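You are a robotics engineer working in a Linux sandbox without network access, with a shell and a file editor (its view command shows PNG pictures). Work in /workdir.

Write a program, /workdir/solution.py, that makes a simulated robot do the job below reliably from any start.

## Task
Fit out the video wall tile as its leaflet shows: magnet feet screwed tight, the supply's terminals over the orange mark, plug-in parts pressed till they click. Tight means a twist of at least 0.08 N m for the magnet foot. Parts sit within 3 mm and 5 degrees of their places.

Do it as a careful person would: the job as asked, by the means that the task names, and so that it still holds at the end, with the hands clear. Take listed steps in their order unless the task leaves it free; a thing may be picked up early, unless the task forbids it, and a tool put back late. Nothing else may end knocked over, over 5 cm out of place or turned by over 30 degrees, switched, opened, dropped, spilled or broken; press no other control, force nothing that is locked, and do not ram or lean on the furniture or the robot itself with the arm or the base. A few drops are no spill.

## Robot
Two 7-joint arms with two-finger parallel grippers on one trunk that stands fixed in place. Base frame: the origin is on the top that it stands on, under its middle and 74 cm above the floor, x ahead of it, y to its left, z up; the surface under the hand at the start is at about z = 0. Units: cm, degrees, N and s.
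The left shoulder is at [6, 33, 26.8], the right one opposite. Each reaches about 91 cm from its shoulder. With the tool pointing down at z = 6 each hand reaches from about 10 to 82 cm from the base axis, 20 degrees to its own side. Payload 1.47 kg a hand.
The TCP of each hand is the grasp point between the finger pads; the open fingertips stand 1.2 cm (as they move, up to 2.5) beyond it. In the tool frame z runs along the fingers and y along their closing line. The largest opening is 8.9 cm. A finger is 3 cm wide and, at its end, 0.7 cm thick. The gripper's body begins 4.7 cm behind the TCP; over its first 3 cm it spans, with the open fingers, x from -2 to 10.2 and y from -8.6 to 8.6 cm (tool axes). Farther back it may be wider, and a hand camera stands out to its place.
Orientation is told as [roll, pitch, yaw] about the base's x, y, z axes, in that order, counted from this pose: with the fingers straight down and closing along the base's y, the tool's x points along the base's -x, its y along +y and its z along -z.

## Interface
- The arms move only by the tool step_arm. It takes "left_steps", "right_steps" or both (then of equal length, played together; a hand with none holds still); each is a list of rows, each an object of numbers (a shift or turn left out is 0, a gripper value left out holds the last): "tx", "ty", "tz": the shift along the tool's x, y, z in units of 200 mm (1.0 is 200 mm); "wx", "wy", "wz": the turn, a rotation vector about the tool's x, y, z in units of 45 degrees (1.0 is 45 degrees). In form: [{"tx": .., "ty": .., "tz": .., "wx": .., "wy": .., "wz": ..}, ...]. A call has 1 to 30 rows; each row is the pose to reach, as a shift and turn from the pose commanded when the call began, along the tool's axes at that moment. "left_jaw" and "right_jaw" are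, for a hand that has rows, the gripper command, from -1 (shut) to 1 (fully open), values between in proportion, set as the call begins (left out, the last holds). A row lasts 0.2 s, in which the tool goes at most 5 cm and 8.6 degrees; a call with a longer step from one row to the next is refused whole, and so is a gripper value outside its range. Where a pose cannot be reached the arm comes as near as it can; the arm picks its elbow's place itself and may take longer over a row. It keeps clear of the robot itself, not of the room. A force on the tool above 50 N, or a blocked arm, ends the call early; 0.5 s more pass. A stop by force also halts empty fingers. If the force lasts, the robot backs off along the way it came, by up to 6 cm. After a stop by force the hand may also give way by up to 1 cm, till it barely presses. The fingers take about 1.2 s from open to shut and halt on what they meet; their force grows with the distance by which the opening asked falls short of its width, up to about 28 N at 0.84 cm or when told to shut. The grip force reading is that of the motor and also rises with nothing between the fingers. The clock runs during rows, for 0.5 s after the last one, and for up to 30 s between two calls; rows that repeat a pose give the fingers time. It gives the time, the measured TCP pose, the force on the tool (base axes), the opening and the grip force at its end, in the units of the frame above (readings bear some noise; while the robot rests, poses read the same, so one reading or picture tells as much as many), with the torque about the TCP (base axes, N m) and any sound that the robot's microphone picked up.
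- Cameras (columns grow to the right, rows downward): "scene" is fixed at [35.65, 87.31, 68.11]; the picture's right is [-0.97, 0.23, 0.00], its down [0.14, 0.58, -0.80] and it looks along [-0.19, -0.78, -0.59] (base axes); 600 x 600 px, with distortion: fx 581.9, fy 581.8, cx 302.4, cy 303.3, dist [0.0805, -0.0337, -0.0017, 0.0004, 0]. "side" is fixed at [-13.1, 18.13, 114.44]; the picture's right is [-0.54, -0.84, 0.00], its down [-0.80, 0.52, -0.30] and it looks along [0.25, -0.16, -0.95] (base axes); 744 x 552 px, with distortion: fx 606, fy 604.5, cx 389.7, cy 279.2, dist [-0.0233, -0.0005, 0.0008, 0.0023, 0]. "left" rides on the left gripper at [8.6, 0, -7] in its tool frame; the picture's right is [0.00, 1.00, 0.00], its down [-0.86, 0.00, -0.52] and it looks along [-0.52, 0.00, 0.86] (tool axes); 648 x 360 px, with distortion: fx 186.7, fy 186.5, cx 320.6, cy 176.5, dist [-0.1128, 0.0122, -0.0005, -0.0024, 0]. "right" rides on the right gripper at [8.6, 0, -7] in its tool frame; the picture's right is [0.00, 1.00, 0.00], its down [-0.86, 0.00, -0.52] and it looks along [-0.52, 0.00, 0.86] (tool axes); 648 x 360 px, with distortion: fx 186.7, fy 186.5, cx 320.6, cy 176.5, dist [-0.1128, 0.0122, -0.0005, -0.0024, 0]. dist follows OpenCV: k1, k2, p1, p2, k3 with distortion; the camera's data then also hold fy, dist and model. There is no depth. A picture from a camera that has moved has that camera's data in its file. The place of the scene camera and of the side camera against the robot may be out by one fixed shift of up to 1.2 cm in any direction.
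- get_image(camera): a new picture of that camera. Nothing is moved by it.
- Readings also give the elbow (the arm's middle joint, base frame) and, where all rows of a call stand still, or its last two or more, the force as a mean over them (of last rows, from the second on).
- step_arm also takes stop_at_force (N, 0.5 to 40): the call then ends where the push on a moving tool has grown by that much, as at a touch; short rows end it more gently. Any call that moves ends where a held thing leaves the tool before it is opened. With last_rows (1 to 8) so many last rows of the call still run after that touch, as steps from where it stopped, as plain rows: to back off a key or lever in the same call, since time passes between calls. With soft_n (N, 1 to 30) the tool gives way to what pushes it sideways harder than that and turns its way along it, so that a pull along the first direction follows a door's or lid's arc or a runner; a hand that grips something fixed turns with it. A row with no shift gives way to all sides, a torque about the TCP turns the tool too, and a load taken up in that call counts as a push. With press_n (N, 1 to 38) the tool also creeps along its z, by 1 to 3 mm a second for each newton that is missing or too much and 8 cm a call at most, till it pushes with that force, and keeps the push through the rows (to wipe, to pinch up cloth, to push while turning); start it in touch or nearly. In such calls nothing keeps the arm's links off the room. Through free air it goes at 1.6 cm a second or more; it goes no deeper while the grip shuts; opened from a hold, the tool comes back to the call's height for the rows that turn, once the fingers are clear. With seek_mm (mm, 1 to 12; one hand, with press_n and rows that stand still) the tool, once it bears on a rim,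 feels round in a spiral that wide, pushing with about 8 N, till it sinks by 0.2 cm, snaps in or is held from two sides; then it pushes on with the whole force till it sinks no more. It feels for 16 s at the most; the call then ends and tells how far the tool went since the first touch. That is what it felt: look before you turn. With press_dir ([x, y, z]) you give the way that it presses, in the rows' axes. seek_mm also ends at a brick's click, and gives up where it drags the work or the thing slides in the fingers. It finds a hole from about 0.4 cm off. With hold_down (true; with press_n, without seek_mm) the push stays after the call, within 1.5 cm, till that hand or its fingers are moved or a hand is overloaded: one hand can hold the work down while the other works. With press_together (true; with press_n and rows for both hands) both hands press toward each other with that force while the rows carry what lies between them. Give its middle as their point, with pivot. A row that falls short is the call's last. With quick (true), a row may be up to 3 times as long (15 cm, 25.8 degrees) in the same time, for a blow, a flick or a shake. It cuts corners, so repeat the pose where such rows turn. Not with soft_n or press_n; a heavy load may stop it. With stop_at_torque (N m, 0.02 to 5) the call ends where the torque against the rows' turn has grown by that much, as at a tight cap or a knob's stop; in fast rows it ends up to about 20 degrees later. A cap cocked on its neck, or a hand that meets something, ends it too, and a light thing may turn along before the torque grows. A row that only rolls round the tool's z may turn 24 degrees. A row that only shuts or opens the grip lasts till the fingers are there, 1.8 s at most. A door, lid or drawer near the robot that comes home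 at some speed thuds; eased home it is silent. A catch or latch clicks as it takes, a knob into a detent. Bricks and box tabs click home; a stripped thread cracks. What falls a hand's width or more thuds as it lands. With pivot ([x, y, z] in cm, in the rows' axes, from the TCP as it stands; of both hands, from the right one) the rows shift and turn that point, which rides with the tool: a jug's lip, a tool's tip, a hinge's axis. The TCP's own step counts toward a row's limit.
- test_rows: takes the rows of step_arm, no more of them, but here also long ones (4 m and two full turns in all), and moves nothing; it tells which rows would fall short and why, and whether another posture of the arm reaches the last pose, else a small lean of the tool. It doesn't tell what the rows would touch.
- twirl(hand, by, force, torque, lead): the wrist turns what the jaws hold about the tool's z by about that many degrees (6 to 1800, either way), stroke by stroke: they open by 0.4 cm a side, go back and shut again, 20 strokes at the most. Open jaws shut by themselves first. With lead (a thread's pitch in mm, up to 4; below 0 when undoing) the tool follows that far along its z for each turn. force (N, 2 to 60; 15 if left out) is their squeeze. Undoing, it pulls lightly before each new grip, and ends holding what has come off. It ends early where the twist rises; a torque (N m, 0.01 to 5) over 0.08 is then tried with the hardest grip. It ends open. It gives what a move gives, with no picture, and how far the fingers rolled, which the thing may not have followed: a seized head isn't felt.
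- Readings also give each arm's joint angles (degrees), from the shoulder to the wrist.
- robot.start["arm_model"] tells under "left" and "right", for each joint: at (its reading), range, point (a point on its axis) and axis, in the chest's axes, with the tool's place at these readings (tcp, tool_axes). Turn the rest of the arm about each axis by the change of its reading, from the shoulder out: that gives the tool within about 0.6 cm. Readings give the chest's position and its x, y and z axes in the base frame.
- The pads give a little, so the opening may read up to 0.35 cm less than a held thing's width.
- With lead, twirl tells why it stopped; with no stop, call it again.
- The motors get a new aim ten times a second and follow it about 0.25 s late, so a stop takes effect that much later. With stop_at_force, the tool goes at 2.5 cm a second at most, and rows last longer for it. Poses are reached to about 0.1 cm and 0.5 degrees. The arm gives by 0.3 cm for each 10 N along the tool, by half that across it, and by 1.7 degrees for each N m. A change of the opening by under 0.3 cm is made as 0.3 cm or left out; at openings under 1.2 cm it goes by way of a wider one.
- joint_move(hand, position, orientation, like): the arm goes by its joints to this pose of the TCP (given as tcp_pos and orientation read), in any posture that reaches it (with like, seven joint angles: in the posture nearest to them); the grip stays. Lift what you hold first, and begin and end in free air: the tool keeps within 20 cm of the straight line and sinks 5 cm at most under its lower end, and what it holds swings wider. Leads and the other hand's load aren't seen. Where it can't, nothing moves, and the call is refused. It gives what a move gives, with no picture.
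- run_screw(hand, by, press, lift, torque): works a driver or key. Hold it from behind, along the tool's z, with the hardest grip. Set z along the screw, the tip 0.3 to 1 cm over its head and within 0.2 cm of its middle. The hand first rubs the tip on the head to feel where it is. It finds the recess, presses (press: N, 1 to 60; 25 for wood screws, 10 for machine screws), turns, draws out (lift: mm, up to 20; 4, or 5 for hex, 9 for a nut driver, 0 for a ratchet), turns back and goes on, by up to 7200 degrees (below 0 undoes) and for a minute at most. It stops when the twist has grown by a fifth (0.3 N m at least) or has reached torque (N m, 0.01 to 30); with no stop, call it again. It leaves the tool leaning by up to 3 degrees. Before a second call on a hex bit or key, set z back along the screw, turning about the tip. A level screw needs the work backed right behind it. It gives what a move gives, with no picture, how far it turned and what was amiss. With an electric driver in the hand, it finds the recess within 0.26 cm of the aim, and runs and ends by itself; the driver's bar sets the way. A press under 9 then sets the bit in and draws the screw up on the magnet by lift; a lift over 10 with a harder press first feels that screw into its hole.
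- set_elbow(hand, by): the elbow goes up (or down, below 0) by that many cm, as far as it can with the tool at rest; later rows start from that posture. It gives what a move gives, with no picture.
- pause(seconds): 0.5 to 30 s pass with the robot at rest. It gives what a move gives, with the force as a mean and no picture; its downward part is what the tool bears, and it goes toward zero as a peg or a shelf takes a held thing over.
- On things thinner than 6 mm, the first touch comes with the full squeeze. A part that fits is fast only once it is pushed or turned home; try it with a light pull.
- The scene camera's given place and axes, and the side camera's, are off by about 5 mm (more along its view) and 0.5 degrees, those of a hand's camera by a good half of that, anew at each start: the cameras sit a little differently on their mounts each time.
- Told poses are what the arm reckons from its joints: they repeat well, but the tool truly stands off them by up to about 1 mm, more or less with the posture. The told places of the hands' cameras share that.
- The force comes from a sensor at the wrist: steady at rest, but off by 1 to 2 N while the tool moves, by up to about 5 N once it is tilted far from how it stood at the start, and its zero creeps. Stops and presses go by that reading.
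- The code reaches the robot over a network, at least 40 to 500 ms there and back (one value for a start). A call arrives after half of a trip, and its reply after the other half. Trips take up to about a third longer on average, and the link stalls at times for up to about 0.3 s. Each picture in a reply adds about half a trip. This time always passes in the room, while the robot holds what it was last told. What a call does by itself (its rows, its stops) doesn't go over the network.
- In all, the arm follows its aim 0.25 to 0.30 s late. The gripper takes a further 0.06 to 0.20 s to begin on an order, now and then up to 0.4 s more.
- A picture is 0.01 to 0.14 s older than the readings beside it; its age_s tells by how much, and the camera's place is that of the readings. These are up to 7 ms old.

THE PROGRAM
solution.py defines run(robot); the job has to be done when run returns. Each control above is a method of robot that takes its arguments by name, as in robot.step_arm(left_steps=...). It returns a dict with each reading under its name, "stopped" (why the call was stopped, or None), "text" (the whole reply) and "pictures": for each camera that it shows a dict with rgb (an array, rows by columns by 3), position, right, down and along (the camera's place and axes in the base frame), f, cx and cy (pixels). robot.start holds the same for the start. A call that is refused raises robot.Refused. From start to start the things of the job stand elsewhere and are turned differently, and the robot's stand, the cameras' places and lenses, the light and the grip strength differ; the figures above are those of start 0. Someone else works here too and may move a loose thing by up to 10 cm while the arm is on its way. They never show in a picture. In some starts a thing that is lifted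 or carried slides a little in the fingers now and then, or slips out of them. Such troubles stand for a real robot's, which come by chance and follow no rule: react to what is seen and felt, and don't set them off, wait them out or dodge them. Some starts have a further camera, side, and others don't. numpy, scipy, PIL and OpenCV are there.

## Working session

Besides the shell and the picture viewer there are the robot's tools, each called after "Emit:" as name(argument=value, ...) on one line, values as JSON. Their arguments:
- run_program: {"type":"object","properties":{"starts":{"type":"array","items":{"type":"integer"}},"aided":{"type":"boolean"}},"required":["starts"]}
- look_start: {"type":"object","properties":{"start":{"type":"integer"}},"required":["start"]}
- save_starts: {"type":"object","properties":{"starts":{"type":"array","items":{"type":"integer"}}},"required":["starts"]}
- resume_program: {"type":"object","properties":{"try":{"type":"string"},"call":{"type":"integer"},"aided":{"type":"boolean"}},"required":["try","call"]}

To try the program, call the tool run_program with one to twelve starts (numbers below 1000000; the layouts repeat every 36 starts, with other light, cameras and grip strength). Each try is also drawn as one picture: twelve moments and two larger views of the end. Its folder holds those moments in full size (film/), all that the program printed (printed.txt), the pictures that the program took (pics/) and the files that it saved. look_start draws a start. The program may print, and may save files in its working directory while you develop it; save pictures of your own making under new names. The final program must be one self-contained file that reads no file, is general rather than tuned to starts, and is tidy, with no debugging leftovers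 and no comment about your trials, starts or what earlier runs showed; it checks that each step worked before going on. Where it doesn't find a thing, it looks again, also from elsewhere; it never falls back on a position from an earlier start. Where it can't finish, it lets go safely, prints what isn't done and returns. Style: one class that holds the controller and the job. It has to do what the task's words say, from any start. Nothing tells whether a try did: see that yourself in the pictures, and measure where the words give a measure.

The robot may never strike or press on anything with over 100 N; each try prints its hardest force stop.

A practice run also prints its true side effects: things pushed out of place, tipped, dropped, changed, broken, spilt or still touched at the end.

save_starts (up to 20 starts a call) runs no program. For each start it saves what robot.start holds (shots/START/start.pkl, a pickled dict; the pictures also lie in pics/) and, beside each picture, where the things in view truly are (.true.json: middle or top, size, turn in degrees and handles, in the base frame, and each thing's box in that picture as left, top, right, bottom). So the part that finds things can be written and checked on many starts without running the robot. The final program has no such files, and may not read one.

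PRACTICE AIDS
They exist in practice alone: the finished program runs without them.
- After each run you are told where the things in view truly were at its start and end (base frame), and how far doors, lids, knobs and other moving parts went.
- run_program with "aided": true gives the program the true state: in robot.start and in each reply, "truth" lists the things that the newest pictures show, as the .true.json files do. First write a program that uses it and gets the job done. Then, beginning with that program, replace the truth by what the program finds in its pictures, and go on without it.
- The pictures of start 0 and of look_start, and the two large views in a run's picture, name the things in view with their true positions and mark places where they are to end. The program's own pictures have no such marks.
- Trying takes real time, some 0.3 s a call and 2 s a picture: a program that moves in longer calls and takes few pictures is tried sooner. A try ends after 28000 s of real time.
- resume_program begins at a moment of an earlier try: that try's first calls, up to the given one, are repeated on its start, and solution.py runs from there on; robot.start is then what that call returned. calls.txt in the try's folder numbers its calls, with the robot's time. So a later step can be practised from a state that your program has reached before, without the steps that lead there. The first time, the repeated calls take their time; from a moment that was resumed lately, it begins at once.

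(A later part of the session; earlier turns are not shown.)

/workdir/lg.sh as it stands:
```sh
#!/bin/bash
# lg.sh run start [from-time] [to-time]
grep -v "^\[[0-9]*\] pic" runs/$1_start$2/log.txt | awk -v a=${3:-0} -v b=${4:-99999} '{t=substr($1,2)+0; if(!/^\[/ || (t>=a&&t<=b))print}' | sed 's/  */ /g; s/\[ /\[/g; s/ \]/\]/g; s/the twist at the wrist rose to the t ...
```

Emit:
run_program(starts=[143,144,145,146,147,148,149,150,151,152,153,154], aided=true)

```text
start 143: the program ran to its end; ended at 219 s after 211 calls; force stops 0; side effects: none; picture: runs/060_start143/film.png
truly, at the start (base frame, cm): power supply middle [24.2, -41.0, 1.5], turned -153.0 degrees; hub cover middle [47.2, -50.9, 1.5], turned 94.0 degrees; magnet foot middle [14.1, -3.5, 1.2], turned -25.0 degrees; magnet foot middle [40.7, -2.6, 1.2], turned 19.0 degrees; magnet foot middle [45.8, -2.8, 1.2], turned 131.0 degrees; magnet foot middle [17.2, 9.0, 1.2], turned -60.0 degrees; locating pin middle [14.8, 18.7, 0.7], turned -179.0 degrees; locating pin middle [33.4, 19.9, 0.7], turned 115.0 degrees; side lock middle [40.8, 11.2, 1.6], turned -90.0 degrees; side lock middle [58.1, 11.8, 0.8], turned 115.0 degrees; power inlet middle [11.8, -46.5, 1.4], turned -110.0 degrees; power outlet middle [37.7, -52.1, 1.4], turned -80.0 degrees; carrying handle middle [46.9, 19.7, 0.7], turned 166.0 degrees; hub board middle [33.8, -65.7, 0.9], turned -165.0 degrees; receiving card middle [38.2, -40.3, 0.8], turned 62.0 degrees; tile leaflet middle [62.4, -19.0, 13.3], turned -90.0 degrees
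truly, at the end (base frame, cm): power supply middle [24.2, -41.0, 1.5], turned -153.0 degrees; hub cover middle [47.2, -50.9, 1.5], turned 94.0 degrees; magnet foot middle [14.1, -3.5, 1.2], turned -25.0 degrees; magnet foot middle [40.7, -2.6, 1.2], turned 19.0 degrees; magnet foot middle [45.8, -2.8, 1.2], turned 131.0 degrees; magnet foot middle [16.2, 10.9, 1.0], turned 20.0 degrees; locating pin middle [14.8, 18.7, 0.7], turned -179.0 degrees; locating pin middle [33.4, 19.9, 0.7], turned 115.0 degrees; side lock middle [40.8, 11.2, 1.6], turned -90.0 degrees; side lock middle [58.1, 11.8, 0.8], turned 115.0 degrees; power inlet middle [11.8, -46.5, 1.4], turned -110.0 degrees; power outlet middle [37.7, -52.1, 1.4], turned -80.0 degrees; carrying handle middle [46.9, 19.7, 0.7], turned 166.0 degrees; hub board middle [33.8, -65.7, 0.9], turned -165.0 degrees; receiving card middle [38.2, -40.3, 0.8], turned 62.0 degrees; narrow led module middle [34.3, 45.0, 6.4], turned -90.0 degrees
fitted 0 t 218.4

start 144: the program ran to its end; ended at 2420 s after 1379 calls; force stops 0; side effects: none; picture: runs/060_start144/film.png
truly, at the start (base frame, cm): power supply middle [3.6, -16.5, 1.5], turned 55.0 degrees; hub cover middle [27.8, -31.1, 1.5], turned -95.0 degrees; magnet foot middle [54.5, 21.3, 1.2], turned -119.0 degrees; magnet foot middle [8.3, 16.2, 1.2], turned -174.0 degrees; magnet foot middle [29.8, 23.0, 1.2], turned -123.0 degrees; magnet foot middle [13.2, 16.2, 1.2], turned -156.0 degrees; locating pin middle [17.2, 34.8, 0.7], turned 54.0 degrees; locating pin middle [10.6, 24.3, 0.7], turned -157.0 degrees; side lock middle [46.0, 33.7, 0.8], turned -79.0 degrees; side lock middle [13.2, 1.1, 0.8], turned -3.0 degrees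; power inlet middle [39.2, -37.2, 1.4], turned -96.0 degrees; power outlet middle [40.0, -26.7, 1.4], turned 93.0 degrees; carrying handle middle [34.1, 34.1, 0.7], turned -15.0 degrees; hub board middle [60.3, -36.9, 0.9], turned -52.0 degrees; receiving card middle [38.5, -48.6, 0.8], turned 37.0 degrees; tile leaflet middle [57.1, -3.9, 13.3], turned -90.0 degrees
truly, at the end (base frame, cm): power supply middle [26.2, -4.0, 3.9], turned -90.0 degrees; hub cover middle [32.9, -4.0, 3.9], turned -90.0 degrees; magnet foot middle [21.3, -14.1, 3.9], turned 100.0 degrees; magnet foot middle [41.5, -14.1, 3.9], turned 134.0 degrees; magnet foot middle [41.6, 6.1, 3.9], turned 157.0 degrees; magnet foot middle [21.4, 6.1, 3.9], turned -135.0 degrees; locating pin middle [42.1, 1.2, 4.1], turned -31.0 degrees; locating pin middle [42.0, -9.3, 4.1], turned 27.0 degrees; side lock middle [31.5, 6.2, 3.7], turned -90.0 degrees; side lock middle [31.4, -14.2, 3.7], turned 90.0 degrees; power inlet middle [21.3, 0.6, 4.0], turned 160.0 degrees; power outlet middle [21.2, -8.6, 4.0], turned 33.0 degrees; carrying handle middle [38.5, -4.0, 4.7], turned 90.0 degrees; receiving card middle [32.9, -4.0, 4.1], turned -90.0 degrees; narrow led module middle [23.9, 60.0, 6.4], turned -90.0 degrees; narrow led module middle [29.3, 60.0, 6.4], turned -90.0 degrees
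fitted 15 t 2420.1

start 145: the program ran to its end; ended at 2335 s after 1244 calls; force stops 1, the hardest at 50 N; side effects: none; picture: runs/060_start145/film.png
truly, at the start (base frame, cm): power supply middle [27.7, -46.0, 1.5], turned -37.0 degrees; hub cover middle [14.5, -61.7, 1.5], turned 131.0 degrees; magnet foot middle [7.3, -12.3, 1.2], turned -171.0 degrees; magnet foot middle [44.7, -7.3, 1.2], turned -31.0 degrees; magnet foot middle [0.0, -10.5, 1.2], turned -20.0 degrees; magnet foot middle [25.7, 16.9, 1.2], turned 65.0 degrees; locating pin middle [1.6, -22.2, 0.7], turned -111.0 degrees; locating pin middle [13.8, -26.7, 0.7], turned 45.0 degrees; side lock middle [33.1, 15.6, 0.8], turned -114.0 degrees; side lock middle [32.4, -6.8, 0.8], turned 11.0 degrees; power inlet middle [35.9, -55.3, 1.4], turned 96.0 degrees; power outlet middle [28.5, -55.3, 1.4], turned 115.0 degrees; carrying handle middle [57.4, 7.5, 0.7], turned 80.0 degrees; hub board middle [34.2, -66.2, 0.9], turned 123.0 degrees; receiving card middle [46.8, -64.9, 0.8], turned 31.0 degrees; tile leaflet middle [57.4, -24.0, 13.3], turned -90.0 degrees
truly, at the end (base frame, cm): power supply middle [26.2, -24.1, 3.9], turned -90.0 degrees; hub cover middle [32.9, -24.1, 3.9], turned 90.0 degrees; magnet foot middle [21.4, -13.9, 3.9], turned -29.0 degrees; magnet foot middle [41.6, -13.9, 3.9], turned -26.0 degrees; magnet foot middle [21.4, -34.1, 3.9], turned 58.0 degrees; magnet foot middle [41.6, -34.1, 3.9], turned 59.0 degrees; locating pin middle [42.1, -18.8, 4.1], turned 8.0 degrees; locating pin middle [42.1, -29.2, 4.1], turned 165.0 degrees; side lock middle [31.5, -13.8, 3.7], turned 90.0 degrees; side lock middle [31.5, -34.2, 3.7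], turned 90.0 degrees; power inlet middle [21.3, -19.4, 4.0], turned -145.0 degrees; power outlet middle [21.3, -28.6, 4.0], turned -141.0 degrees; carrying handle middle [38.5, -24.0, 4.7], turned -90.0 degrees; hub board middle [32.9, -24.0, 3.4], turned 90.0 degrees; receiving card middle [32.9, -24.0, 4.0], turned -91.0 degrees; corner post middle [32.3, 77.0, 7.5], turned -90.0 degrees
fitted 15 t 2335.3

start 146: the program ran to its end; ended at 1747 s after 811 calls; force stops 0; side effects: tile magnet on the floor; picture: runs/060_start146/film.png
truly, at the start (base frame, cm): power supply middle [41.0, -56.2, 1.5], turned -45.0 degrees; hub cover middle [27.4, -33.9, 1.5], turned -57.0 degrees; magnet foot middle [7.9, 21.7, 1.2], turned -114.0 degrees; magnet foot middle [57.7, 17.6, 1.2], turned -58.0 degrees; magnet foot middle [11.8, -1.0, 1.2], turned -176.0 degrees; magnet foot middle [16.5, 1.6, 1.2], turned 114.0 degrees; locating pin middle [20.0, 5.4, 0.7], turned -170.0 degrees; locating pin middle [33.0, 8.3, 0.7], turned -64.0 degrees; side lock middle [39.5, 31.7, 0.8], turned -99.0 degrees; side lock middle [18.9, 21.6, 0.8], turned -42.0 degrees; power inlet middle [59.9, -37.5, 1.4], turned -8.0 degrees; power outlet middle [51.9, -46.1, 1.4], turned -175.0 degrees; carrying handle middle [43.7, 23.3, 0.7], turned -2.0 degrees; hub board middle [13.7, -48.3, 0.9], turned 176.0 degrees; receiving card middle [44.2, -35.3, 0.8], turned 108.0 degrees; tile leaflet middle [62.4, -9.0, 13.3], turned -90.0 degrees
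truly, at the end (base frame, cm): power supply middle [41.0, -56.2, 1.5], turned -45.0 degrees; hub cover middle [27.4, -33.9, 1.5], turned -57.0 degrees; magnet foot middle [26.4, -19.1, 3.9], turned -22.0 degrees; magnet foot middle [46.6, 1.1, 3.9], turned 155.0 degrees; magnet foot middle [26.4, 1.1, 3.9], turned -16.0 degrees; locating pin middle [20.0, 5.4, 0.7], turned -170.0 degrees; locating pin middle [33.0, 8.3, 0.7], turned -64.0 degrees; side lock middle [39.5, 31.7, 0.8], turned -99.0 degrees; side lock middle [18.9, 21.6, 0.8], turned -42.0 degrees; power inlet middle [59.9, -37.5, 1.4], turned -8.0 degrees; power outlet middle [51.9, -46.1, 1.4], turned -175.0 degrees; carrying handle middle [43.7, 23.3, 0.7], turned -2.0 degrees; hub board middle [13.7, -48.3, 0.9], turned 176.0 degrees; receiving card middle [44.2, -35.3, 0.8], turned 108.0 degrees; narrow led module middle [28.9, 55.0, 6.4], turned -90.0 degrees; narrow led module middle [34.3, 55.0, 6.4], turned -90.0 degrees
fitted 3 t 1746.6

start 147: the program ran to its end; ended at 740 s after 317 calls; force stops 0; side effects: none; picture: runs/060_start147/film.png
truly, at the start (base frame, cm): power supply middle [20.2, -49.0, 1.5], turned -14.0 degrees; hub cover middle [38.3, -42.5, 1.5], turned 99.0 degrees; magnet foot middle [11.1, 20.0, 1.2], turned 120.0 degrees; magnet foot middle [8.8, -12.2, 1.2], turned 58.0 degrees; magnet foot middle [15.9, -28.1, 1.2], turned -113.0 degrees; magnet foot middle [20.0, -23.2, 1.2], turned 114.0 degrees; locating pin middle [18.8, 4.8, 0.7], turned -115.0 degrees; locating pin middle [42.5, 23.3, 0.7], turned -115.0 degrees; side lock middle [59.6, 9.0, 0.8], turned -88.0 degrees; side lock middle [11.8, -1.6, 0.8], turned -103.0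 degrees; power inlet middle [52.3, -47.0, 1.4], turned -56.0 degrees; power outlet middle [22.3, -59.3, 1.4], turned 112.0 degrees; carrying handle middle [15.9, -14.4, 0.7], turned -96.0 degrees; hub board middle [64.7, -50.7, 0.9], turned -5.0 degrees; receiving card middle [50.5, -61.0, 0.8], turned 32.0 degrees; tile leaflet middle [62.4, -19.0, 13.3], turned -90.0 degrees
truly, at the end (base frame, cm): power supply middle [20.2, -49.0, 1.5], turned -14.0 degrees; hub cover middle [38.3, -42.5, 1.5], turned 99.0 degrees; magnet foot middle [46.6, -8.9, 3.9], turned 158.0 degrees; magnet foot middle [26.4, -29.1, 3.9], turned 106.0 degrees; magnet foot middle [15.9, -28.1, 1.2], turned -113.0 degrees; magnet foot middle [21.1, -25.2, 1.0], turned 35.0 degrees; locating pin middle [18.8, 4.8, 0.7], turned -115.0 degrees; locating pin middle [42.5, 23.3, 0.7], turned -115.0 degrees; side lock middle [59.6, 9.0, 0.8], turned -88.0 degrees; side lock middle [11.8, -1.6, 0.8], turned -103.0 degrees; power inlet middle [52.3, -47.0, 1.4], turned -56.0 degrees; power outlet middle [22.3, -59.3, 1.4], turned 112.0 degrees; carrying handle middle [15.9, -14.4, 0.7], turned -96.0 degrees; hub board middle [64.7, -50.7, 0.9], turned -5.0 degrees; receiving card middle [50.5, -61.0, 0.8], turned 32.0 degrees; narrow led module middle [28.9, 45.0, 6.4], turned -90.0 degrees
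fitted 2 t 740.1

start 148: the program ran to its end; ended at 2472 s after 1441 calls; force stops 0; side effects: none; picture: runs/060_start148/film.png
truly, at the start (base frame, cm): power supply middle [26.2, -33.6, 1.5], turned -89.0 degrees; hub cover middle [35.6, -34.0, 1.5], turned -76.0 degrees; magnet foot middle [31.4, 7.9, 1.2], turned 159.0 degrees; magnet foot middle [3.2, 9.0, 1.2], turned 174.0 degrees; magnet foot middle [10.5, -13.6, 1.2], turned -19.0 degrees; magnet foot middle [26.4, 31.7, 1.2], turned 58.0 degrees; locating pin middle [13.0, 11.6, 0.7], turned -108.0 degrees; locating pin middle [15.8, 6.9, 0.7], turned 38.0 degrees; side lock middle [41.3, 9.2, 0.8], turned 71.0 degrees; side lock middle [31.7, 28.3, 0.8], turned -2.0 degrees; power inlet middle [7.8, -21.3, 1.4], turned 69.0 degrees; power outlet middle [5.1, -15.9, 1.4], turned -10.0 degrees; carrying handle middle [40.6, 31.5, 0.7], turned 23.0 degrees; hub board middle [13.8, -48.7, 0.9], turned 105.0 degrees; receiving card middle [33.5, -53.2, 0.8], turned -86.0 degrees; tile leaflet middle [56.7, -10.4, 13.3], turned -89.0 degrees
truly, at the end (base frame, cm): power supply middle [26.2, -8.9, 3.9], turned -90.0 degrees; hub cover middle [32.9, -9.0, 3.9], turned 90.0 degrees; magnet foot middle [21.4, -19.1, 3.9], turned -155.0 degrees; magnet foot middle [21.4, 1.1, 3.9], turned -158.0 degrees; magnet foot middle [41.6, -19.1, 3.9], turned -102.0 degrees; magnet foot middle [41.6, 1.1, 3.9], turned 96.0 degrees; locating pin middle [42.0, -14.2, 4.1], turned -10.0 degrees; locating pin middle [42.1, -3.8, 4.1], turned -77.0 degrees; side lock middle [31.5, -19.2, 3.7], turned 90.0 degrees; side lock middle [31.5, 1.2, 3.8], turned 90.0 degrees; power inlet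 middle [21.3, -4.4, 4.0], turned 11.0 degrees; power outlet middle [21.3, -13.6, 4.0], turned 19.0 degrees; carrying handle middle [38.5, -9.0, 4.7], turned -90.0 degrees; hub board middle [32.9, -9.0, 3.4], turned -90.0 degrees; receiving card middle [32.9, -9.0, 4.1], turned 90.0 degrees; narrow led module middle [23.9, 55.0, 6.4], turned -90.0 degrees
fitted 15 t 2471.7

start 149: the program ran to its end; ended at 2505 s after 1257 calls; force stops 0; side effects: none; picture: runs/060_start149/film.png
truly, at the start (base frame, cm): power supply middle [40.2, -59.0, 1.5], turned 163.0 degrees; hub cover middle [38.7, -41.7, 1.5], turned -87.0 degrees; magnet foot middle [16.1, 14.0, 1.2], turned 54.0 degrees; magnet foot middle [30.0, 21.6, 1.2], turned 78.0 degrees; magnet foot middle [13.3, -5.6, 1.2], turned 123.0 degrees; magnet foot middle [17.2, -11.9, 1.2], turned 13.0 degrees; locating pin middle [15.8, -17.1, 0.7], turned 9.0 degrees; locating pin middle [36.2, -1.2, 0.7], turned -75.0 degrees; side lock middle [43.8, -2.0, 0.8], turned 176.0 degrees; side lock middle [56.3, 20.6, 0.8], turned 161.0 degrees; power inlet middle [15.3, -44.7, 1.4], turned -113.0 degrees; power outlet middle [47.5, -38.9, 1.4], turned 127.0 degrees; carrying handle middle [59.7, 8.6, 0.7], turned 139.0 degrees; hub board middle [30.6, -43.3, 0.9], turned 89.0 degrees; receiving card middle [17.0, -64.4, 0.8], turned -136.0 degrees; video wall tile middle [36.5, -19.0, 2.2], turned -90.0 degrees
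truly, at the end (base frame, cm): power supply middle [31.2, -19.0, 3.9], turned -90.0 degrees; hub cover middle [37.9, -19.0, 3.9], turned -90.0 degrees; magnet foot middle [46.6, -29.1, 3.9], turned 158.0 degrees; magnet foot middle [26.4, -8.9, 3.9], turned -131.0 degrees; magnet foot middle [26.4, -29.1, 3.9], turned -168.0 degrees; magnet foot middle [46.6, -8.9, 3.9], turned -144.0 degrees; locating pin middle [47.1, -24.1, 4.1], turned 2.0 degrees; locating pin middle [47.1, -13.8, 4.1], turned 177.0 degrees; side lock middle [36.5, -8.8, 3.7], turned -90.0 degrees; side lock middle [36.5, -29.2, 3.7], turned 90.0 degrees; power inlet middle [26.3, -14.4, 4.0], turned -7.0 degrees; power outlet middle [26.3, -23.6, 4.0], turned -85.0 degrees; carrying handle middle [43.5, -19.0, 4.7], turned 90.0 degrees; hub board middle [37.9, -19.0, 3.4], turned 90.0 degrees; receiving card middle [37.9, -19.0, 4.0], turned -90.0 degrees; narrow led module middle [28.9, 45.0, 6.4], turned -90.0 degrees
fitted 15 t 2504.4

start 150: the program ran to its end; ended at 2404 s after 1290 calls; force stops 1, the hardest at 50 N; side effects: none; picture: runs/060_start150/film.png
truly, at the start (base frame, cm): power supply middle [16.5, -56.8, 1.5], turned -159.0 degrees; hub cover middle [42.7, -53.1, 1.5], turned -84.0 degrees; magnet foot middle [7.0, -12.3, 1.2], turned -96.0 degrees; magnet foot middle [9.3, -21.5, 1.2], turned 51.0 degrees; magnet foot middle [19.0, -1.1, 1.2], turned -106.0 degrees; magnet foot middle [41.1, 14.7, 1.2], turned 147.0 degrees; locating pin middle [40.6, -11.7, 0.7], turned -45.0 degrees; locating pin middle [40.8, 8.2, 0.7], turned -69.0 degrees; side lock middle [40.9, 1.2, 1.6], turned -90.0 degrees; side lock middle [36.2,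 10.9, 0.8], turned 13.0 degrees; power inlet middle [59.1, -59.5, 1.4], turned 111.0 degrees; power outlet middle [34.3, -61.4, 1.4], turned -119.0 degrees; carrying handle middle [58.1, 2.7, 0.7], turned -137.0 degrees; hub board middle [32.2, -52.2, 0.9], turned -85.0 degrees; receiving card middle [49.6, -65.6, 0.8], turned -127.0 degrees; lock holder middle [43.5, -2.0, 0.7], turned -90.0 degrees
truly, at the end (base frame, cm): power supply middle [31.2, -29.0, 3.9], turned -90.0 degrees; hub cover middle [37.9, -28.9, 3.9], turned 90.0 degrees; magnet foot middle [46.6, -18.9, 3.9], turned -13.0 degrees; magnet foot middle [26.4, -18.9, 3.9], turned 79.0 degrees; magnet foot middle [26.4, -39.1, 3.9], turned -3.0 degrees; magnet foot middle [46.6, -39.1, 3.9], turned -72.0 degrees; locating pin middle [47.0, -34.1, 4.1], turned -16.0 degrees; locating pin middle [47.1, -23.8, 4.1], turned 5.0 degrees; side lock middle [36.5, -39.2, 3.7], turned -90.0 degrees; side lock middle [36.5, -18.8, 3.7], turned 90.0 degrees; power inlet middle [26.3, -24.4, 4.0], turned -9.0 degrees; power outlet middle [26.3, -33.6, 4.0], turned -119.0 degrees; carrying handle middle [43.5, -29.0, 4.7], turned 90.0 degrees; hub board middle [37.9, -29.0, 3.4], turned -90.0 degrees; receiving card middle [37.9, -29.0, 4.0], turned 90.0 degrees; pillar base middle [34.0, 54.0, 2.1], turned -90.0 degrees
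fitted 15 t 2403.6

start 151: the program ran to its end; ended at 2153 s after 1150 calls; force stops 1, the hardest at 50 N; side effects: none; picture: runs/060_start151/film.png
truly, at the start (base frame, cm): power supply middle [27.8, -34.4, 1.5], turned 111.0 degrees; hub cover middle [16.5, -21.6, 1.5], turned -71.0 degrees; magnet foot middle [31.7, 33.2, 1.2], turned -144.0 degrees; magnet foot middle [54.2, 20.9, 1.2], turned -85.0 degrees; magnet foot middle [13.8, 1.0, 1.2], turned 174.0 degrees; magnet foot middle [40.1, 7.1, 1.2], turned 53.0 degrees; locating pin middle [15.1, -3.3, 0.7], turned -164.0 degrees; locating pin middle [46.0, 8.1, 0.7], turned 99.0 degrees; side lock middle [17.1, 9.0, 0.8], turned 150.0 degrees; side lock middle [58.9, 24.8, 0.8], turned -94.0 degrees; power inlet middle [38.3, -52.7, 1.4], turned -107.0 degrees; power outlet middle [32.4, -50.9, 1.4], turned -154.0 degrees; carrying handle middle [45.0, 32.7, 0.7], turned -162.0 degrees; hub board middle [22.2, -56.7, 0.9], turned 12.0 degrees; receiving card middle [36.5, -30.4, 0.8], turned -80.0 degrees; knurled knob middle [43.0, 43.0, 0.9], turned -90.0 degrees
truly, at the end (base frame, cm): power supply middle [31.2, -8.9, 3.9], turned -90.0 degrees; hub cover middle [37.9, -8.9, 3.9], turned -90.0 degrees; magnet foot middle [26.4, 1.2, 3.9], turned -140.0 degrees; magnet foot middle [26.4, -19.0, 3.9], turned -144.0 degrees; magnet foot middle [46.6, -19.0, 3.9], turned 177.0 degrees; magnet foot middle [46.6, 1.2, 3.9], turned 174.0 degrees; locating pin middle [47.1, -14.1, 4.1], turned -8.0 degrees; locating pin middle [47.1, -3.7, 4.1], turned -168.0 degrees; side lock middle [36.5, 1.3, 3.7], turned -90.0 degrees; side lock middle [36.5, -19.1, 3.7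], turned 90.0 degrees; power inlet middle [26.3, -4.3, 4.0], turned -2.0 degrees; power outlet middle [26.3, -13.5, 4.0], turned 115.0 degrees; carrying handle middle [43.5, -8.9, 4.7], turned -90.0 degrees; receiving card middle [37.9, -8.9, 4.1], turned -90.0 degrees; narrow led module middle [28.9, 55.0, 6.4], turned -90.0 degrees; narrow led module middle [34.3, 55.0, 6.4], turned -90.0 degrees
fitted 15 t 2152.5

start 152: the program ran to its end; ended at 2106 s after 1053 calls; force stops 0; side effects: none; picture: runs/060_start152/film.png
truly, at the start (base frame, cm): power supply middle [28.3, -62.1, 1.5], turned -17.0 degrees; hub cover middle [36.2, -40.4, 1.5], turned -88.0 degrees; magnet foot middle [16.4, -12.0, 1.2], turned -12.0 degrees; magnet foot middle [57.8, 8.4, 1.2], turned 137.0 degrees; magnet foot middle [37.5, 3.1, 1.2], turned -24.0 degrees; magnet foot middle [27.4, 1.8, 1.2], turned 77.0 degrees; locating pin middle [25.6, 26.3, 0.7], turned 119.0 degrees; locating pin middle [19.6, 2.5, 0.7], turned -65.0 degrees; side lock middle [15.8, 20.9, 0.8], turned -109.0 degrees; side lock middle [47.1, 2.9, 0.8], turned -174.0 degrees; power inlet middle [18.7, -45.3, 1.4], turned 93.0 degrees; power outlet middle [30.1, -34.9, 1.4], turned 4.0 degrees; carrying handle middle [42.7, 27.2, 0.7], turned -3.0 degrees; hub board middle [46.4, -37.0, 0.9], turned 71.0 degrees; receiving card middle [44.3, -54.8, 0.8], turned -40.0 degrees; video wall tile middle [36.5, -14.0, 2.2], turned -90.0 degrees
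truly, at the end (base frame, cm): power supply middle [31.2, -14.1, 3.9], turned -90.0 degrees; hub cover middle [37.9, -14.1, 3.9], turned -90.0 degrees; magnet foot middle [26.4, -24.1, 3.9], turned 10.0 degrees; magnet foot middle [46.6, -24.1, 3.9], turned 175.0 degrees; magnet foot middle [46.5, -3.9, 3.9], turned 76.0 degrees; magnet foot middle [26.3, -3.9, 3.9], turned 85.0 degrees; locating pin middle [47.0, -8.8, 4.1], turned 0.0 degrees; locating pin middle [47.0, -19.3, 4.2], turned 0.0 degrees; side lock middle [36.5, -24.2, 3.7], turned 90.0 degrees; side lock middle [36.4, -3.8, 3.7], turned 90.0 degrees; power inlet middle [26.2, -9.4, 4.0], turned -163.0 degrees; power outlet middle [26.3, -18.6, 4.0], turned 93.0 degrees; carrying handle middle [43.4, -14.0, 4.7], turned -90.0 degrees; hub board middle [37.8, -14.0, 3.4], turned -90.0 degrees; receiving card middle [37.9, -14.0, 4.1], turned -90.0 degrees; narrow led module middle [28.9, 50.0, 6.4], turned -90.0 degrees
fitted 15 t 2106.2

start 153: the program ran to its end; ended at 2739 s after 1426 calls; force stops 0; side effects: none; picture: runs/060_start153/film.png
truly, at the start (base frame, cm): power supply middle [6.1, -55.9, 1.5], turned 115.0 degrees; hub cover middle [39.7, -56.1, 1.5], turned -2.0 degrees; magnet foot middle [15.2, -40.3, 1.2], turned -130.0 degrees; magnet foot middle [12.0, -23.6, 1.2], turned 96.0 degrees; magnet foot middle [25.9, 2.1, 1.0], turned 3.0 degrees; magnet foot middle [32.3, 7.2, 1.2], turned 151.0 degrees; locating pin middle [27.4, -19.2, 0.7], turned 9.0 degrees; locating pin middle [11.5, -5.2, 0.7], turned 29.0 degrees; side lock middle [5.6, -16.3, 0.8], turned -141.0 degrees; side lock middle [22.3, 6.3, 0.8], turned -89.0 degrees; power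 inlet middle [39.7, -71.4, 1.4], turned 90.0 degrees; power outlet middle [57.1, -64.4, 1.4], turned -12.0 degrees; carrying handle middle [49.5, -9.4, 0.9], turned -63.0 degrees; hub board middle [18.0, -56.9, 0.9], turned -69.0 degrees; receiving card middle [23.1, -83.9, 0.8], turned 69.0 degrees; lock holder middle [38.5, -7.0, 0.7], turned -90.0 degrees
truly, at the end (base frame, cm): power supply middle [26.2, -34.1, 3.9], turned -90.0 degrees; hub cover middle [32.8, -34.0, 3.9], turned 90.0 degrees; magnet foot middle [21.3, -44.1, 3.9], turned -106.0 degrees; magnet foot middle [21.3, -23.9, 3.9], turned 59.0 degrees; magnet foot middle [41.5, -44.1, 3.9], turned 86.0 degrees; magnet foot middle [41.5, -23.9, 3.9], turned -50.0 degrees; locating pin middle [42.0, -39.2, 4.1], turned 11.0 degrees; locating pin middle [42.0, -28.8, 4.1], turned -10.0 degrees; side lock middle [31.4, -44.2, 3.7], turned -90.0 degrees; side lock middle [31.4, -23.8, 3.7], turned -90.0 degrees; power inlet middle [21.2, -29.4, 4.0], turned -120.0 degrees; power outlet middle [21.2, -38.6, 4.0], turned 124.0 degrees; carrying handle middle [38.4, -34.0, 4.7], turned -90.0 degrees; hub board middle [32.8, -34.0, 3.4], turned 90.0 degrees; receiving card middle [32.8, -34.0, 4.1], turned -91.0 degrees; corner post middle [32.3, 67.0, 7.5], turned -90.0 degrees
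fitted 15 t 2738.5

start 154: the program ran to its end; ended at 2549 s after 1184 calls; force stops 0; side effects: none; picture: runs/060_start154/film.png
truly, at the start (base frame, cm): power supply middle [19.5, -15.5, 1.5], turned 19.0 degrees; hub cover middle [39.5, -12.5, 1.5], turned -160.0 degrees; magnet foot middle [16.8, 43.7, 1.2], turned -115.0 degrees; magnet foot middle [42.8, 28.4, 1.2], turned -28.0 degrees; magnet foot middle [48.9, 49.6, 1.2], turned 140.0 degrees; magnet foot middle [13.4, 18.2, 1.2], turned 53.0 degrees; locating pin middle [16.6, -2.0, 0.7], turned -109.0 degrees; locating pin middle [22.3, 55.4, 0.7], turned 131.0 degrees; side lock middle [17.5, 26.6, 0.8], turned 65.0 degrees; side lock middle [63.5, 35.7, 0.8], turned 173.0 degrees; power inlet middle [58.8, -16.9, 1.4], turned 65.0 degrees; power outlet middle [24.8, -41.0, 1.4], turned 85.0 degrees; carrying handle middle [49.4, 41.2, 0.7], turned -88.0 degrees; hub board middle [59.5, -31.9, 0.9], turned -175.0 degrees; receiving card middle [43.6, -25.5, 0.8], turned -14.0 degrees; lock holder middle [41.4, 38.3, 0.7], turned -89.0 degrees
truly, at the end (base frame, cm): power supply middle [31.2, 11.0, 3.9], turned -90.0 degrees; hub cover middle [37.9, 10.9, 3.9], turned -90.0 degrees; magnet foot middle [46.6, 21.1, 3.9], turned -107.0 degrees; magnet foot middle [26.4, 0.9, 3.9], turned -111.0 degrees; magnet foot middle [26.4, 21.1, 3.9], turned 6.0 degrees; magnet foot middle [46.6, 0.9, 3.9], turned 151.0 degrees; locating pin middle [47.1, 16.2, 4.1], turned 0.0 degrees; locating pin middle [47.0, 5.8, 4.1], turned 179.0 degrees; side lock middle [36.5, 21.2, 3.7], turned -91.0 degrees; side lock middle [36.5, 0.8, 3.7], turned 90.0 degrees; power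 inlet middle [26.3, 15.6, 4.0], turned -39.0 degrees; power outlet middle [26.3, 6.4, 4.0], turned -157.0 degrees; carrying handle middle [43.5, 11.0, 4.7], turned 90.0 degrees; hub board middle [37.9, 11.0, 3.4], turned -90.0 degrees; narrow led module middle [28.9, 75.0, 6.4], turned -90.0 degrees; narrow led module middle [34.3, 75.0, 6.4], turned -90.0 degrees
fitted 15 t 2548.3
```

```bash
cd /workdir; for s in 143 147; do echo == $s; tail -25 runs/060_start$s/log.txt | cut -c1-220; done; echo == 146; grep -v -E "pic|TRUE|road|probe" runs/060_start146/log.txt | cut -c1-200 | sed -n '1,200p' | tail -90
```

```text
== 143
[198] road 2 False 2
[198] refused right [15.29 11.06 10.95] [ 77.   16.1   6.1 122.7 -19.5  54.1   8.1] 5.41
[198] no travel right True [ 76.27   2.94  -0.   137.41   0.01  39.66 -28.75]
[198] magnet foot: there is no free way for the arm
[198] gave up on the magnet foot
[200]   > step_arm r stop_at_force=8 tcp [16.05 10.31  7.62] F [ 0.5 -0.5 -0.8] mean None M [0.06 0.06 0.  ] w 1.97 |  {'right hand out of reach, approached as far as the arm can': 'row 2 (row 2: the arm would meet the o
[201]   > step_arm r stop_at_force=12 tcp [16.05 10.31  7.62] F [ 0.8 -0.5 -0.7] mean None M [0.07 0.1  0.  ] w 1.97 |  {'right hand out of reach, approached as far as the arm can': 'row 1 (row 1: the arm would meet the 
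[201] road 2 False 2
[201] refused right [15.28 11.06 10.95] [ 77.   16.1   6.1 122.7 -19.5  54.1   8.1] 5.39
[201] no travel right True [ 76.32   2.93  -0.   137.41   0.01  39.66  16.3 ]
[201] there is no free way for the arm
[203]   > step_arm r stop_at_force=8 tcp [16.05 10.31  7.62] F [ 0.7 -0.4 -0.8] mean None M [0.04 0.08 0.  ] w 1.97 |  {'right hand out of reach, approached as far as the arm can': 'row 2 (row 2: the arm would meet the o
[204]   > step_arm r stop_at_force=12 tcp [16.05 10.31  7.62] F [ 0.7 -0.3 -0.9] mean None M [ 0.03  0.09 -0.01] w 1.97 |  {'right hand out of reach, approached as far as the arm can': 'row 1 (row 1: the arm would meet t
[204] road 2 False 2
[204] refused right [15.29 11.06 10.95] [ 77.   16.1   6.1 122.7 -19.5  54.1   8.1] 5.41
[204] no travel right True [ 76.29   2.93  -0.   137.42   0.01  39.66 -13.73]
[204] there is no free way for the arm
[205]   > step_arm r stop_at_force=8 tcp [16.05 10.31  7.62] F [ 0.9 -0.7 -0.6] mean None M [0.1  0.12 0.  ] w 1.97 |  {'right hand out of reach, approached as far as the arm can': 'row 2 (row 2: the arm would meet the o
[206]   > step_arm r stop_at_force=12 tcp [16.05 10.31  7.62] F [ 0.8 -0.5 -0.7] mean None M [0.06 0.1  0.  ] w 1.97 |  {'right hand out of reach, approached as far as the arm can': 'row 1 (row 1: the arm would meet the 
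[206] road 2 False 2
[206] refused right [15.29 11.06 10.95] [ 77.   16.1   6.1 122.7 -19.5  54.1   8.1] 5.41
[206] no travel right True [ 76.3    2.93  -0.   137.42   0.01  39.66   1.28]
[206] there is no free way for the arm
[212]   > step_arm r tcp [15.42 10.86  6.14] F [ 0.7 -0.4 -0.4] mean None M [0.04 0.08 0.  ] w 3.48 |  {'right hand out of reach, approached as far as the arm can': 'row 3 (row 3: the arm would meet the other arm; short 
[218] not fitted: magnet foot (4), hub board (1), receiving card (1), hub cover (1), power supply (1), power inlet (1), power outlet (1), side lock (2), locating pin (2), carrying handle (1)
== 147
[710] gave up on the magnet foot
[712]   > step_arm l stop_at_force=8 tcp [ 20.13 -24.97   8.83] F [ 0.  -0.2 -0.1] mean None M [ 0.03  0.02 -0.01] w 2.0 |  {'left hand out of reach, approached as far as the arm can': 'row 2 (row 2: the arm would meet t
[713]   > step_arm l stop_at_force=12 tcp [ 20.13 -24.97   8.83] F [ 0.1 -0.1 -0.4] mean None M [ 0.03  0.04 -0.01] w 2.0 |  {'left hand out of reach, approached as far as the arm can': 'row 1 (row 1: the arm would meet 
[713] road 7 False 2
[713] refused left [ 20.13 -26.04  14.8 ] [79.  48.7 -2.1 66.5 -2.2 82.1 48.8] 11.27
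[713] no travel left True [ 76.5  -30.72   0.   169.02  -0.    41.71 -13.49]
[713] there is no free way for the arm
[716]   > step_arm l stop_at_force=8 tcp [ 20.12 -24.97   8.83] F [ 0.  -0.2 -0.4] mean None M [ 0.04  0.03 -0.01] w 2.0 |  {'left hand out of reach, approached as far as the arm can': 'row 2 (row 2: the arm would meet t
[717]   > step_arm l stop_at_force=12 tcp [ 20.13 -24.97   8.83] F [ 0.  -0.2 -0.2] mean None M [ 0.03  0.03 -0.01] w 2.0 |  {'left hand out of reach, approached as far as the arm can': 'row 1 (row 1: the arm would meet 
[717] road 8 False 3
[717] refused left [ 20.13 -26.04  12.79] [79.  48.7 -2.1 66.5 -2.2 82.1 48.8] 8.73
[717] no travel left True [  76.49  -30.77    0.    169.05   -0.     41.73 -133.5 ]
[717] there is no free way for the arm
[719]   > step_arm l stop_at_force=8 tcp [ 20.13 -24.97   8.83] F [ 0.  -0.1 -0.1] mean None M [ 0.01  0.03 -0.01] w 2.0 |  {'left hand out of reach, approached as far as the arm can': 'row 2 (row 2: the arm would meet t
[720]   > step_arm l stop_at_force=12 tcp [ 20.12 -24.97   8.83] F [ 0.  -0.2 -0.3] mean None M [ 0.03  0.03 -0.02] w 2.0 |  {'left hand out of reach, approached as far as the arm can': 'row 1 (row 1: the arm would meet 
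[720] road 7 False 2
[720] refused left [ 20.12 -26.04  14.8 ] [79.  48.7 -2.1 66.5 -2.2 82.1 48.8] 11.26
[720] no travel left True [ 76.46 -30.74   0.   169.03  -0.    41.72 121.47]
[720] there is no free way for the arm
[720] road 17 False 2
[720] refused left [ 20.12 -26.04  12.16] [79.  48.7 -2.1 66.5 -2.2 82.1 48.8] 8.05
[720] no travel left True [-60.   -25.35  -0.   115.03  -0.    90.33   0.01]
[720] no travel right False [-60.   -25.34   0.   115.01   0.    90.33   0.  ]
[733]   > step_arm l tcp [ 20.13 -26.21   7.21] F [ 0.  -0.5  0.5] mean None M [ 0.05  0.04 -0.01] w 3.48 |  {'left hand out of reach, approached as far as the arm can': 'row 3 (row 3: the arm would meet the other arm; s
[740] not fitted: magnet foot (2), hub board (1), receiving card (1), hub cover (1), power supply (1), power inlet (1), power outlet (1), side lock (2), locating pin (2), carrying handle (1)
== 146
[1160] magnet foot: it is not where it was thought to be
[1160] -- magnet foot
[1174] measured 1 [ 44.1  -36.46   0.98] [0.88 0.88 0.87] TILTED 71.12
[1180]   > joint_move r tcp [ 37.86 -35.64  11.45] F [-0.3 -0.2  0.7] mean None M [ 0.02 -0.04  0.04] w 8.84 |  {'heard': 'thud, thud'}
[1181] measured 1 [ 44.17 -36.78   1.01] [0.8  0.75 0.75] TILTED 103.33
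[1181] magnet foot: it is not where it was thought to be
[1181] -- magnet foot
[1192] measured 0 [ 53.61 -29.41   1.28] [0.11 0.1  0.08] TILTED 17.93
[1192] magnet foot: it is not where it was thought to be
[1192] -- magnet foot
[1204] measured 1 [ 64.41 -28.91   0.72] [0.68 0.66 0.65]  90.0
[1204] magnet foot: it is not where it was thought to be
[1204] -- magnet foot
[1204] magnet foot: no camera gets a view of it
[1204] -- magnet foot
[1245] magnet foot: it had to be searched for
[1245] -- magnet foot
[1283] measured 3 [ 46.07 -56.24   2.01] [0.5  0.44 0.43]  42.0
[1283] magnet foot: it is not where it was thought to be
[1283] -- magnet foot
[1295] measured 1 [ 32.63 -21.49   2.09] [0.68 0.64 0.62]  90.0
[1295] magnet foot: it is not where it was thought to be
[1295] -- magnet foot
[1305] measured 1 [ 36.68 -22.25   1.94] [0.87 0.87 0.87] TILTED 95.87
[1312] measured 1 [ 35.97 -22.23   2.39] [0.73 0.73 0.59] TILTED 95.99
[1312] magnet foot: it is not where it was thought to be
[1312] -- magnet foot
[1324] measured 3 [ 28.72 -22.43   2.01] [0.38 0.36 0.35] TILTED 31.98
[1324] magnet foot: it is not where it was thought to be
[1324] -- magnet foot
[1336] measured 3 [13.56 31.39  0.99] [0.42 0.41 0.35]  42.0
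[1336] magnet foot: it is not where it was thought to be
[1336] -- magnet foot
[1376] refused right [ 22.94 -62.42  38.84] [-103.9   -18.     -4.1   108.4    -0.65   89.35    0.55] 43.0
[1376] refused right [  9.51 -68.76  39.06] [-103.9   -18.     -4.1   108.4    -0.65   89.35    0.55] 21.5
[1376] refused right [  1.79 -69.7   39.11] [-103.9   -18.     -4.1   108.4    -0.65   89.35    0.55] 10.75
[1379] refused right [  9.51 -68.76  39.06] [-93.15 -19.9   -2.93 110.1   -0.41  89.56   0.26] 10.75
[1381] refused right [ 22.94 -62.42  38.84] [-82.4  -21.8   -1.75 111.8   -0.18  89.78  -0.02] 21.5
[1381] refused right [ 16.66 -66.27  38.97] [-82.4  -21.8   -1.75 111.8   -0.18  89.78  -0.02] 10.75
[1383] refused right [ 22.94 -62.42  38.84] [-71.65 -23.7   -0.58 113.5    0.06  89.99  -0.31] 10.75
[1383] no travel right True [-60.9 -25.6   0.6 115.2   0.3  90.2  -0.6]
[1440] traced [46.2  -0.8   5.8   0.56] [28.2  -0.7   5.8   0.53]
[1440] magnet foot: it had to be searched for
[1440] -- magnet foot
[1450] measured 1 [ 55.17 -28.93   0.92] [0.67 0.67 0.66] TILTED 92.66
[1450] magnet foot: it is not where it was thought to be
[1450] -- magnet foot
[1450] magnet foot: no camera gets a view of it
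[1450] -- magnet foot
[1460] measured 3 [26.71  1.1   5.88] [0.72 0.71 0.71] TILTED 32.76
[1466] measured 3 [26.49  1.36  5.58] [0.7  0.69 0.68] TILTED 14.97
[1466] magnet foot: it is not where it was thought to be
[1466] -- magnet foot
[1481] measured 0 [46.5   1.2   3.89] [0.25 0.17 0.15]  0.0
[1481] magnet foot: it is not where it was thought to be
[1481] -- magnet foot
[1496] measured 3 [ 12.56 -45.42   1.26] [0.56 0.55 0.5 ] TILTED 66.33
[1496] magnet foot: it is not where it was thought to be
[1496] -- magnet foot
[1540] magnet foot: it had to be searched for
[1540] -- magnet foot
[1582] measured 3 [25.22 27.3   1.13] [0.65 0.64 0.64] TILTED 64.28
[1582] magnet foot: it is not where it was thought to be
[1582] -- magnet foot
[1582] magnet foot: no camera gets a view of it
[1582] -- magnet foot
[1594] measured 0 [ 43.43 -13.29   2.07] [0.45 0.4  0.39]  0.0
[1594] magnet foot: it is not where it was thought to be
[1594] -- magnet foot
[1601] measured 1 [ 52.77 -13.22   1.58] [1.02 0.86 0.73]  90.0
[1601] measured 1 [ 52.77 -13.22   1.58] [1.02 0.86 0.73]  90.0
[1601] shove left push [0. 3. 0.] 2.2 [ 0.  0. -1.]
[1636] shoved [0.05 2.71 0.36]
[1638] magnet foot: the fingers had no room to take it
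[1638] -- magnet foot
[1647] measured 1 [52.92 -9.88  1.35] [0.25 0.23 0.23] TILTED 71.9
[1647] magnet foot: it is not where it was thought to be
[1647] -- magnet foot
[1676] refused right [ 22.94 -62.42  38.84] [-104.75  -18.     -3.35  108.5    -0.45   89.3     0.25] 43.85
[1676] refused right [  9.53 -68.76  39.03] [-104.75  -18.     -3.35  108.5    -0.45   89.3     0.25] 21.92
[1676] refused right [  1.83 -69.7   39.07] [-104.75  -18.     -3.35  108.5    -0.45   89.3     0.25] 10.96
[1678] refused right [  9.53 -68.76  39.03] [-93.79 -19.9   -2.36 110.17  -0.26  89.53   0.04] 10.96
[1680] refused right [ 22.94 -62.42  38.84] [-82.83 -21.8   -1.38 111.85  -0.07  89.75  -0.17] 21.93
[1680] refused right [ 16.67 -66.27  38.95] [-82.83 -21.8   -1.38 111.85  -0.07  89.75  -0.17] 10.96
[1682] refused right [ 22.94 -62.42  38.84] [-71.86 -23.7   -0.39 113.53   0.11  89.97  -0.39] 10.96
[1682] no travel right True [-60.9 -25.6   0.6 115.2   0.3  90.2  -0.6]
[1741] traced [28.2  -0.7   5.8   0.53] [46.2  -0.8   5.7   0.46]
[1741] magnet foot: it had to be searched for
[1741] gave up on the magnet foot
[1747] not fitted: magnet foot (1), hub board (1), receiving card (1), hub cover (1), power supply (1), power inlet (1), power outlet (1), side lock (2), locating pin (2), carrying handle (1)
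```

```bash
cd /workdir; echo == 143; grep -v -E "pic " runs/060_start143/log.txt | cut -c1-330 | head -32; echo == 147;  ./lg.sh 060 147 520 640 | cut -c1-300 | head -36
```

```text
== 143
[62] -- magnet foot
[95] measured 0 [17.25  9.05  1.15] [1.66 1.31 0.91]  0.0
[102] take right fit 1.96 3.46 [0.02 0.  ] 0.82 0.76 0.0
[115] road 8 False 2
[115] refused right [15.27 11.09 10.52] [ 77.1  16.8   6.  122.7 -19.8  53.2   8.5] 5.57
[115] no travel right True [ 30.73   8.41  -0.   125.08   0.01  46.52 -59.66]
[115] magnet foot: there is no free way for the arm
[118]   > step_arm r stop_at_force=8 tcp [16.05 10.31  7.62] F [ 0.5 -0.1 -0.8] mean None M [-0.01  0.06 -0.02] w 1.97 |  {'right hand out of reach, approached as far as the arm can': 'row 6 (row 6: the arm would meet the other arm; short by 0.4 cm and 0.0 degrees)'}
[119]   > step_arm r stop_at_force=12 tcp [16.05 10.31  7.62] F [ 0.8 -0.3 -0.6] mean None M [ 0.04  0.11 -0.01] w 1.97 |  {'right hand out of reach, approached as far as the arm can': 'row 1 (row 1: the arm would meet the other arm; short by 0.5 cm and 0.0 degrees)'}
[119] road 10 False 2
[119] refused right [15.29 11.06 11.1 ] [ 77.   16.1   6.1 122.7 -19.5  54.1   8.1] 5.62
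[119] no travel right True [  5.54  -2.49  -0.   138.45   0.01  44.05 -84.86]
[119] magnet foot: there is no free way for the arm
[121]   > step_arm r stop_at_force=8 tcp [16.05 10.31  7.62] F [ 0.9 -0.1 -0.6] mean None M [ 0.    0.11 -0.03] w 1.97 |  {'right hand out of reach, approached as far as the arm can': 'row 2 (row 2: the arm would meet the other arm; short by 0.4 cm and 0.0 degrees)'}
[122]   > step_arm r stop_at_force=12 tcp [16.05 10.31  7.62] F [ 0.6 -0.1 -0.7] mean None M [ 0.01  0.07 -0.02] w 1.97 |  {'right hand out of reach, approached as far as the arm can': 'row 1 (row 1: the arm would meet the other arm; short by 0.5 cm and 0.0 degrees)'}
[122] road 5 False 2
[122] refused right [15.29 11.06 11.58] [ 77.   16.1   6.1 122.7 -19.5  54.1   8.1] 6.3
[122] no travel right True [ 49.62 -21.07   0.   156.49   0.01  44.58 -40.77]
[122] magnet foot: there is no free way for the arm
[124]   > step_arm r stop_at_force=8 tcp [16.05 10.31  7.62] F [ 0.8  0.  -0.6] mean None M [-0.01  0.11 -0.02] w 1.97 |  {'right hand out of reach, approached as far as the arm can': 'row 2 (row 2: the arm would meet the other arm; short by 0.4 cm and 0.0 degrees)'}
[125]   > step_arm r stop_at_force=12 tcp [16.05 10.3   7.62] F [ 0.7 -0.1 -0.8] mean None M [ 0.    0.08 -0.02] w 1.97 |  {'right hand out of reach, approached as far as the arm can': 'row 1 (row 1: the arm would meet the other arm; short by 0.5 cm and 0.0 degrees)'}
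[125] road 10 False 2
[125] refused right [15.29 11.05 11.1 ] [ 77.   16.1   6.1 122.7 -19.5  54.1   8.1] 5.61
[125] no travel right True [  5.54  -2.47  -0.   138.42   0.01  44.05 -99.86]
[125] magnet foot: there is no free way for the arm
[127]   > step_arm r stop_at_force=8 tcp [16.05 10.31  7.62] F [ 0.6 -0.1 -0.6] mean None M [ 0.01  0.08 -0.01] w 1.97 |  {'right hand out of reach, approached as far as the arm can': 'row 2 (row 2: the arm would meet the other arm; short by 0.4 cm and 0.0 degrees)'}
[128]   > step_arm r stop_at_force=12 tcp [16.05 10.3   7.62] F [ 0.8 -0.3 -0.7] mean None M [ 0.03  0.1  -0.02] w 1.97 |  {'right hand out of reach, approached as far as the arm can': 'row 1 (row 1: the arm would meet the other arm; short by 0.5 cm and 0.0 degrees)'}
[128] road 4 False 2
[128] refused right [15.29 11.05 10.95] [ 77.   16.1   6.1 122.7 -19.5  54.1   8.1] 5.41
[128] no travel right True [ 76.35   3.05  -0.   137.27   0.01  39.69 121.33]
[128] magnet foot: there is no free way for the arm
[129]   > step_arm r stop_at_force=8 tcp [16.05 10.31  7.62] F [ 0.7 -0.1 -0.7] mean None M [ 0.    0.09 -0.02] w 1.97 |  {'right hand out of reach, approached as far as the arm can': 'row 2 (row 2: the arm would meet the other arm; short by 0.4 cm and 0.0 degrees)'}
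== 147
[563] turned 2129.0 tight 
[563] at [-0.13 0.09 0.05]
[566] foot fitted
[566] -- foot
[578] measured 0 [20. -23.15 1.15] [1.52 1.28 1.23] 0.0
[586] take left fit 1.96 3.46 [0.03 0.] 0.54 0.75 0.0
[601] road 5 False 2
[601] refused left [20.14 -25.85 10.14] [79.1 49.6 -2.2 68.4 -2.2 79.4 48.7] 7.06
[601] no travel left True [63.97 7.38 -0. 126.63 0. 45.99 63.83]
[601] foot: there is no free way for the arm
[605] > step_arm l stop_at_force=12 tcp [20.14 -25. 8.77] F [-0.1 -0.1 0.] mean None M [-0.01 0. -0.03] w 2.0 | {'left hand out of reach, approached as far as the arm can
[605] road 5 False 2
[605] refused left [20.14 -26.07 12.33] [79. 48.8 -2.1 66.5 -2.2 82.1 48.8] 8.41
[605] no travel left True [63.98 7.38 -0. 126.64 0. 45.99 -26.16]
[605] foot: there is no free way for the arm
[608] > step_arm l stop_at_force=8 tcp [20.13 -24.98 8.84] F [-0.1 -0.2 -0.2] mean None M [0.02 0.01 -0.02] w 2.0 | {'left hand out of reach, approached as far as the arm
[609] > step_arm l stop_at_force=12 tcp [20.12 -24.97 8.82] F [0.1 -0.3 0.] mean None M [0.03 0.03 -0.01] w 2.0 | {'left hand out of reach, approached as far as the arm c
[609] road 5 False 2
[609] refused left [20.12 -26.04 12.37] [79. 48.7 -2.1 66.5 -2.2 82.1 48.8] 8.27
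[609] no travel left True [63.97 7.39 -0. 126.63 0. 45.99 48.83]
[609] foot: there is no free way for the arm
[611] > step_arm l stop_at_force=8 tcp [20.13 -24.97 8.83] F [-0.2 -0.1 -0.1] mean None M [0.01 0. -0.02] w 2.0 | {'left hand out of reach, approached as far as the arm c
[612] > step_arm l stop_at_force=12 tcp [20.12 -24.97 8.83] F [0. -0.2 -0.1] mean None M [0.02 0.01 -0.02] w 2.0 | {'left hand out of reach, approached as far as the arm 
[612] road 5 False 2
[612] refused left [20.12 -26.04 12.38] [79. 48.7 -2.1 66.5 -2.2 82.1 48.8] 8.28
[612] no travel left True [63.97 7.38 -0. 126.64 0. 45.99 78.83]
[612] foot: there is no free way for the arm
[614] > step_arm l stop_at_force=8 tcp [20.13 -24.97 8.83] F [-0.1 -0.1 -0.2] mean None M [0.02 0.01 -0.02] w 2.0 | {'left hand out of reach, approached as far as the arm
[616] > step_arm l stop_at_force=12 tcp [20.13 -24.97 8.83] F [-0.1 -0.2 -0.1] mean None M [0.03 0.01 -0.02] w 2.0 | {'left hand out of reach, approached as far as the ar
[616] road 7 False 2
[616] refused left [20.13 -26.04 14.8] [79. 48.7 -2.1 66.5 -2.2 82.1 48.8] 11.27
[616] no travel left True [76.46 -30.73 0. 169.02 -0. 41.71 91.47]
[616] foot: there is no free way for the arm
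[618] > step_arm l stop_at_force=8 tcp [20.12 -24.97 8.83] F [-0.1 -0.1 -0.1] mean None M [0.01 0.01 -0.02] w 2.0 | {'left hand out of reach, approached as far as the arm
[619] > step_arm l stop_at_force=12 tcp [20.13 -24.97 8.83] F [0. -0.5 -0.1] mean None M [0.06 0.01 -0.02] w 2.0 | {'left hand out of reach, approached as far as the arm 
[619] road 7 False 2
```

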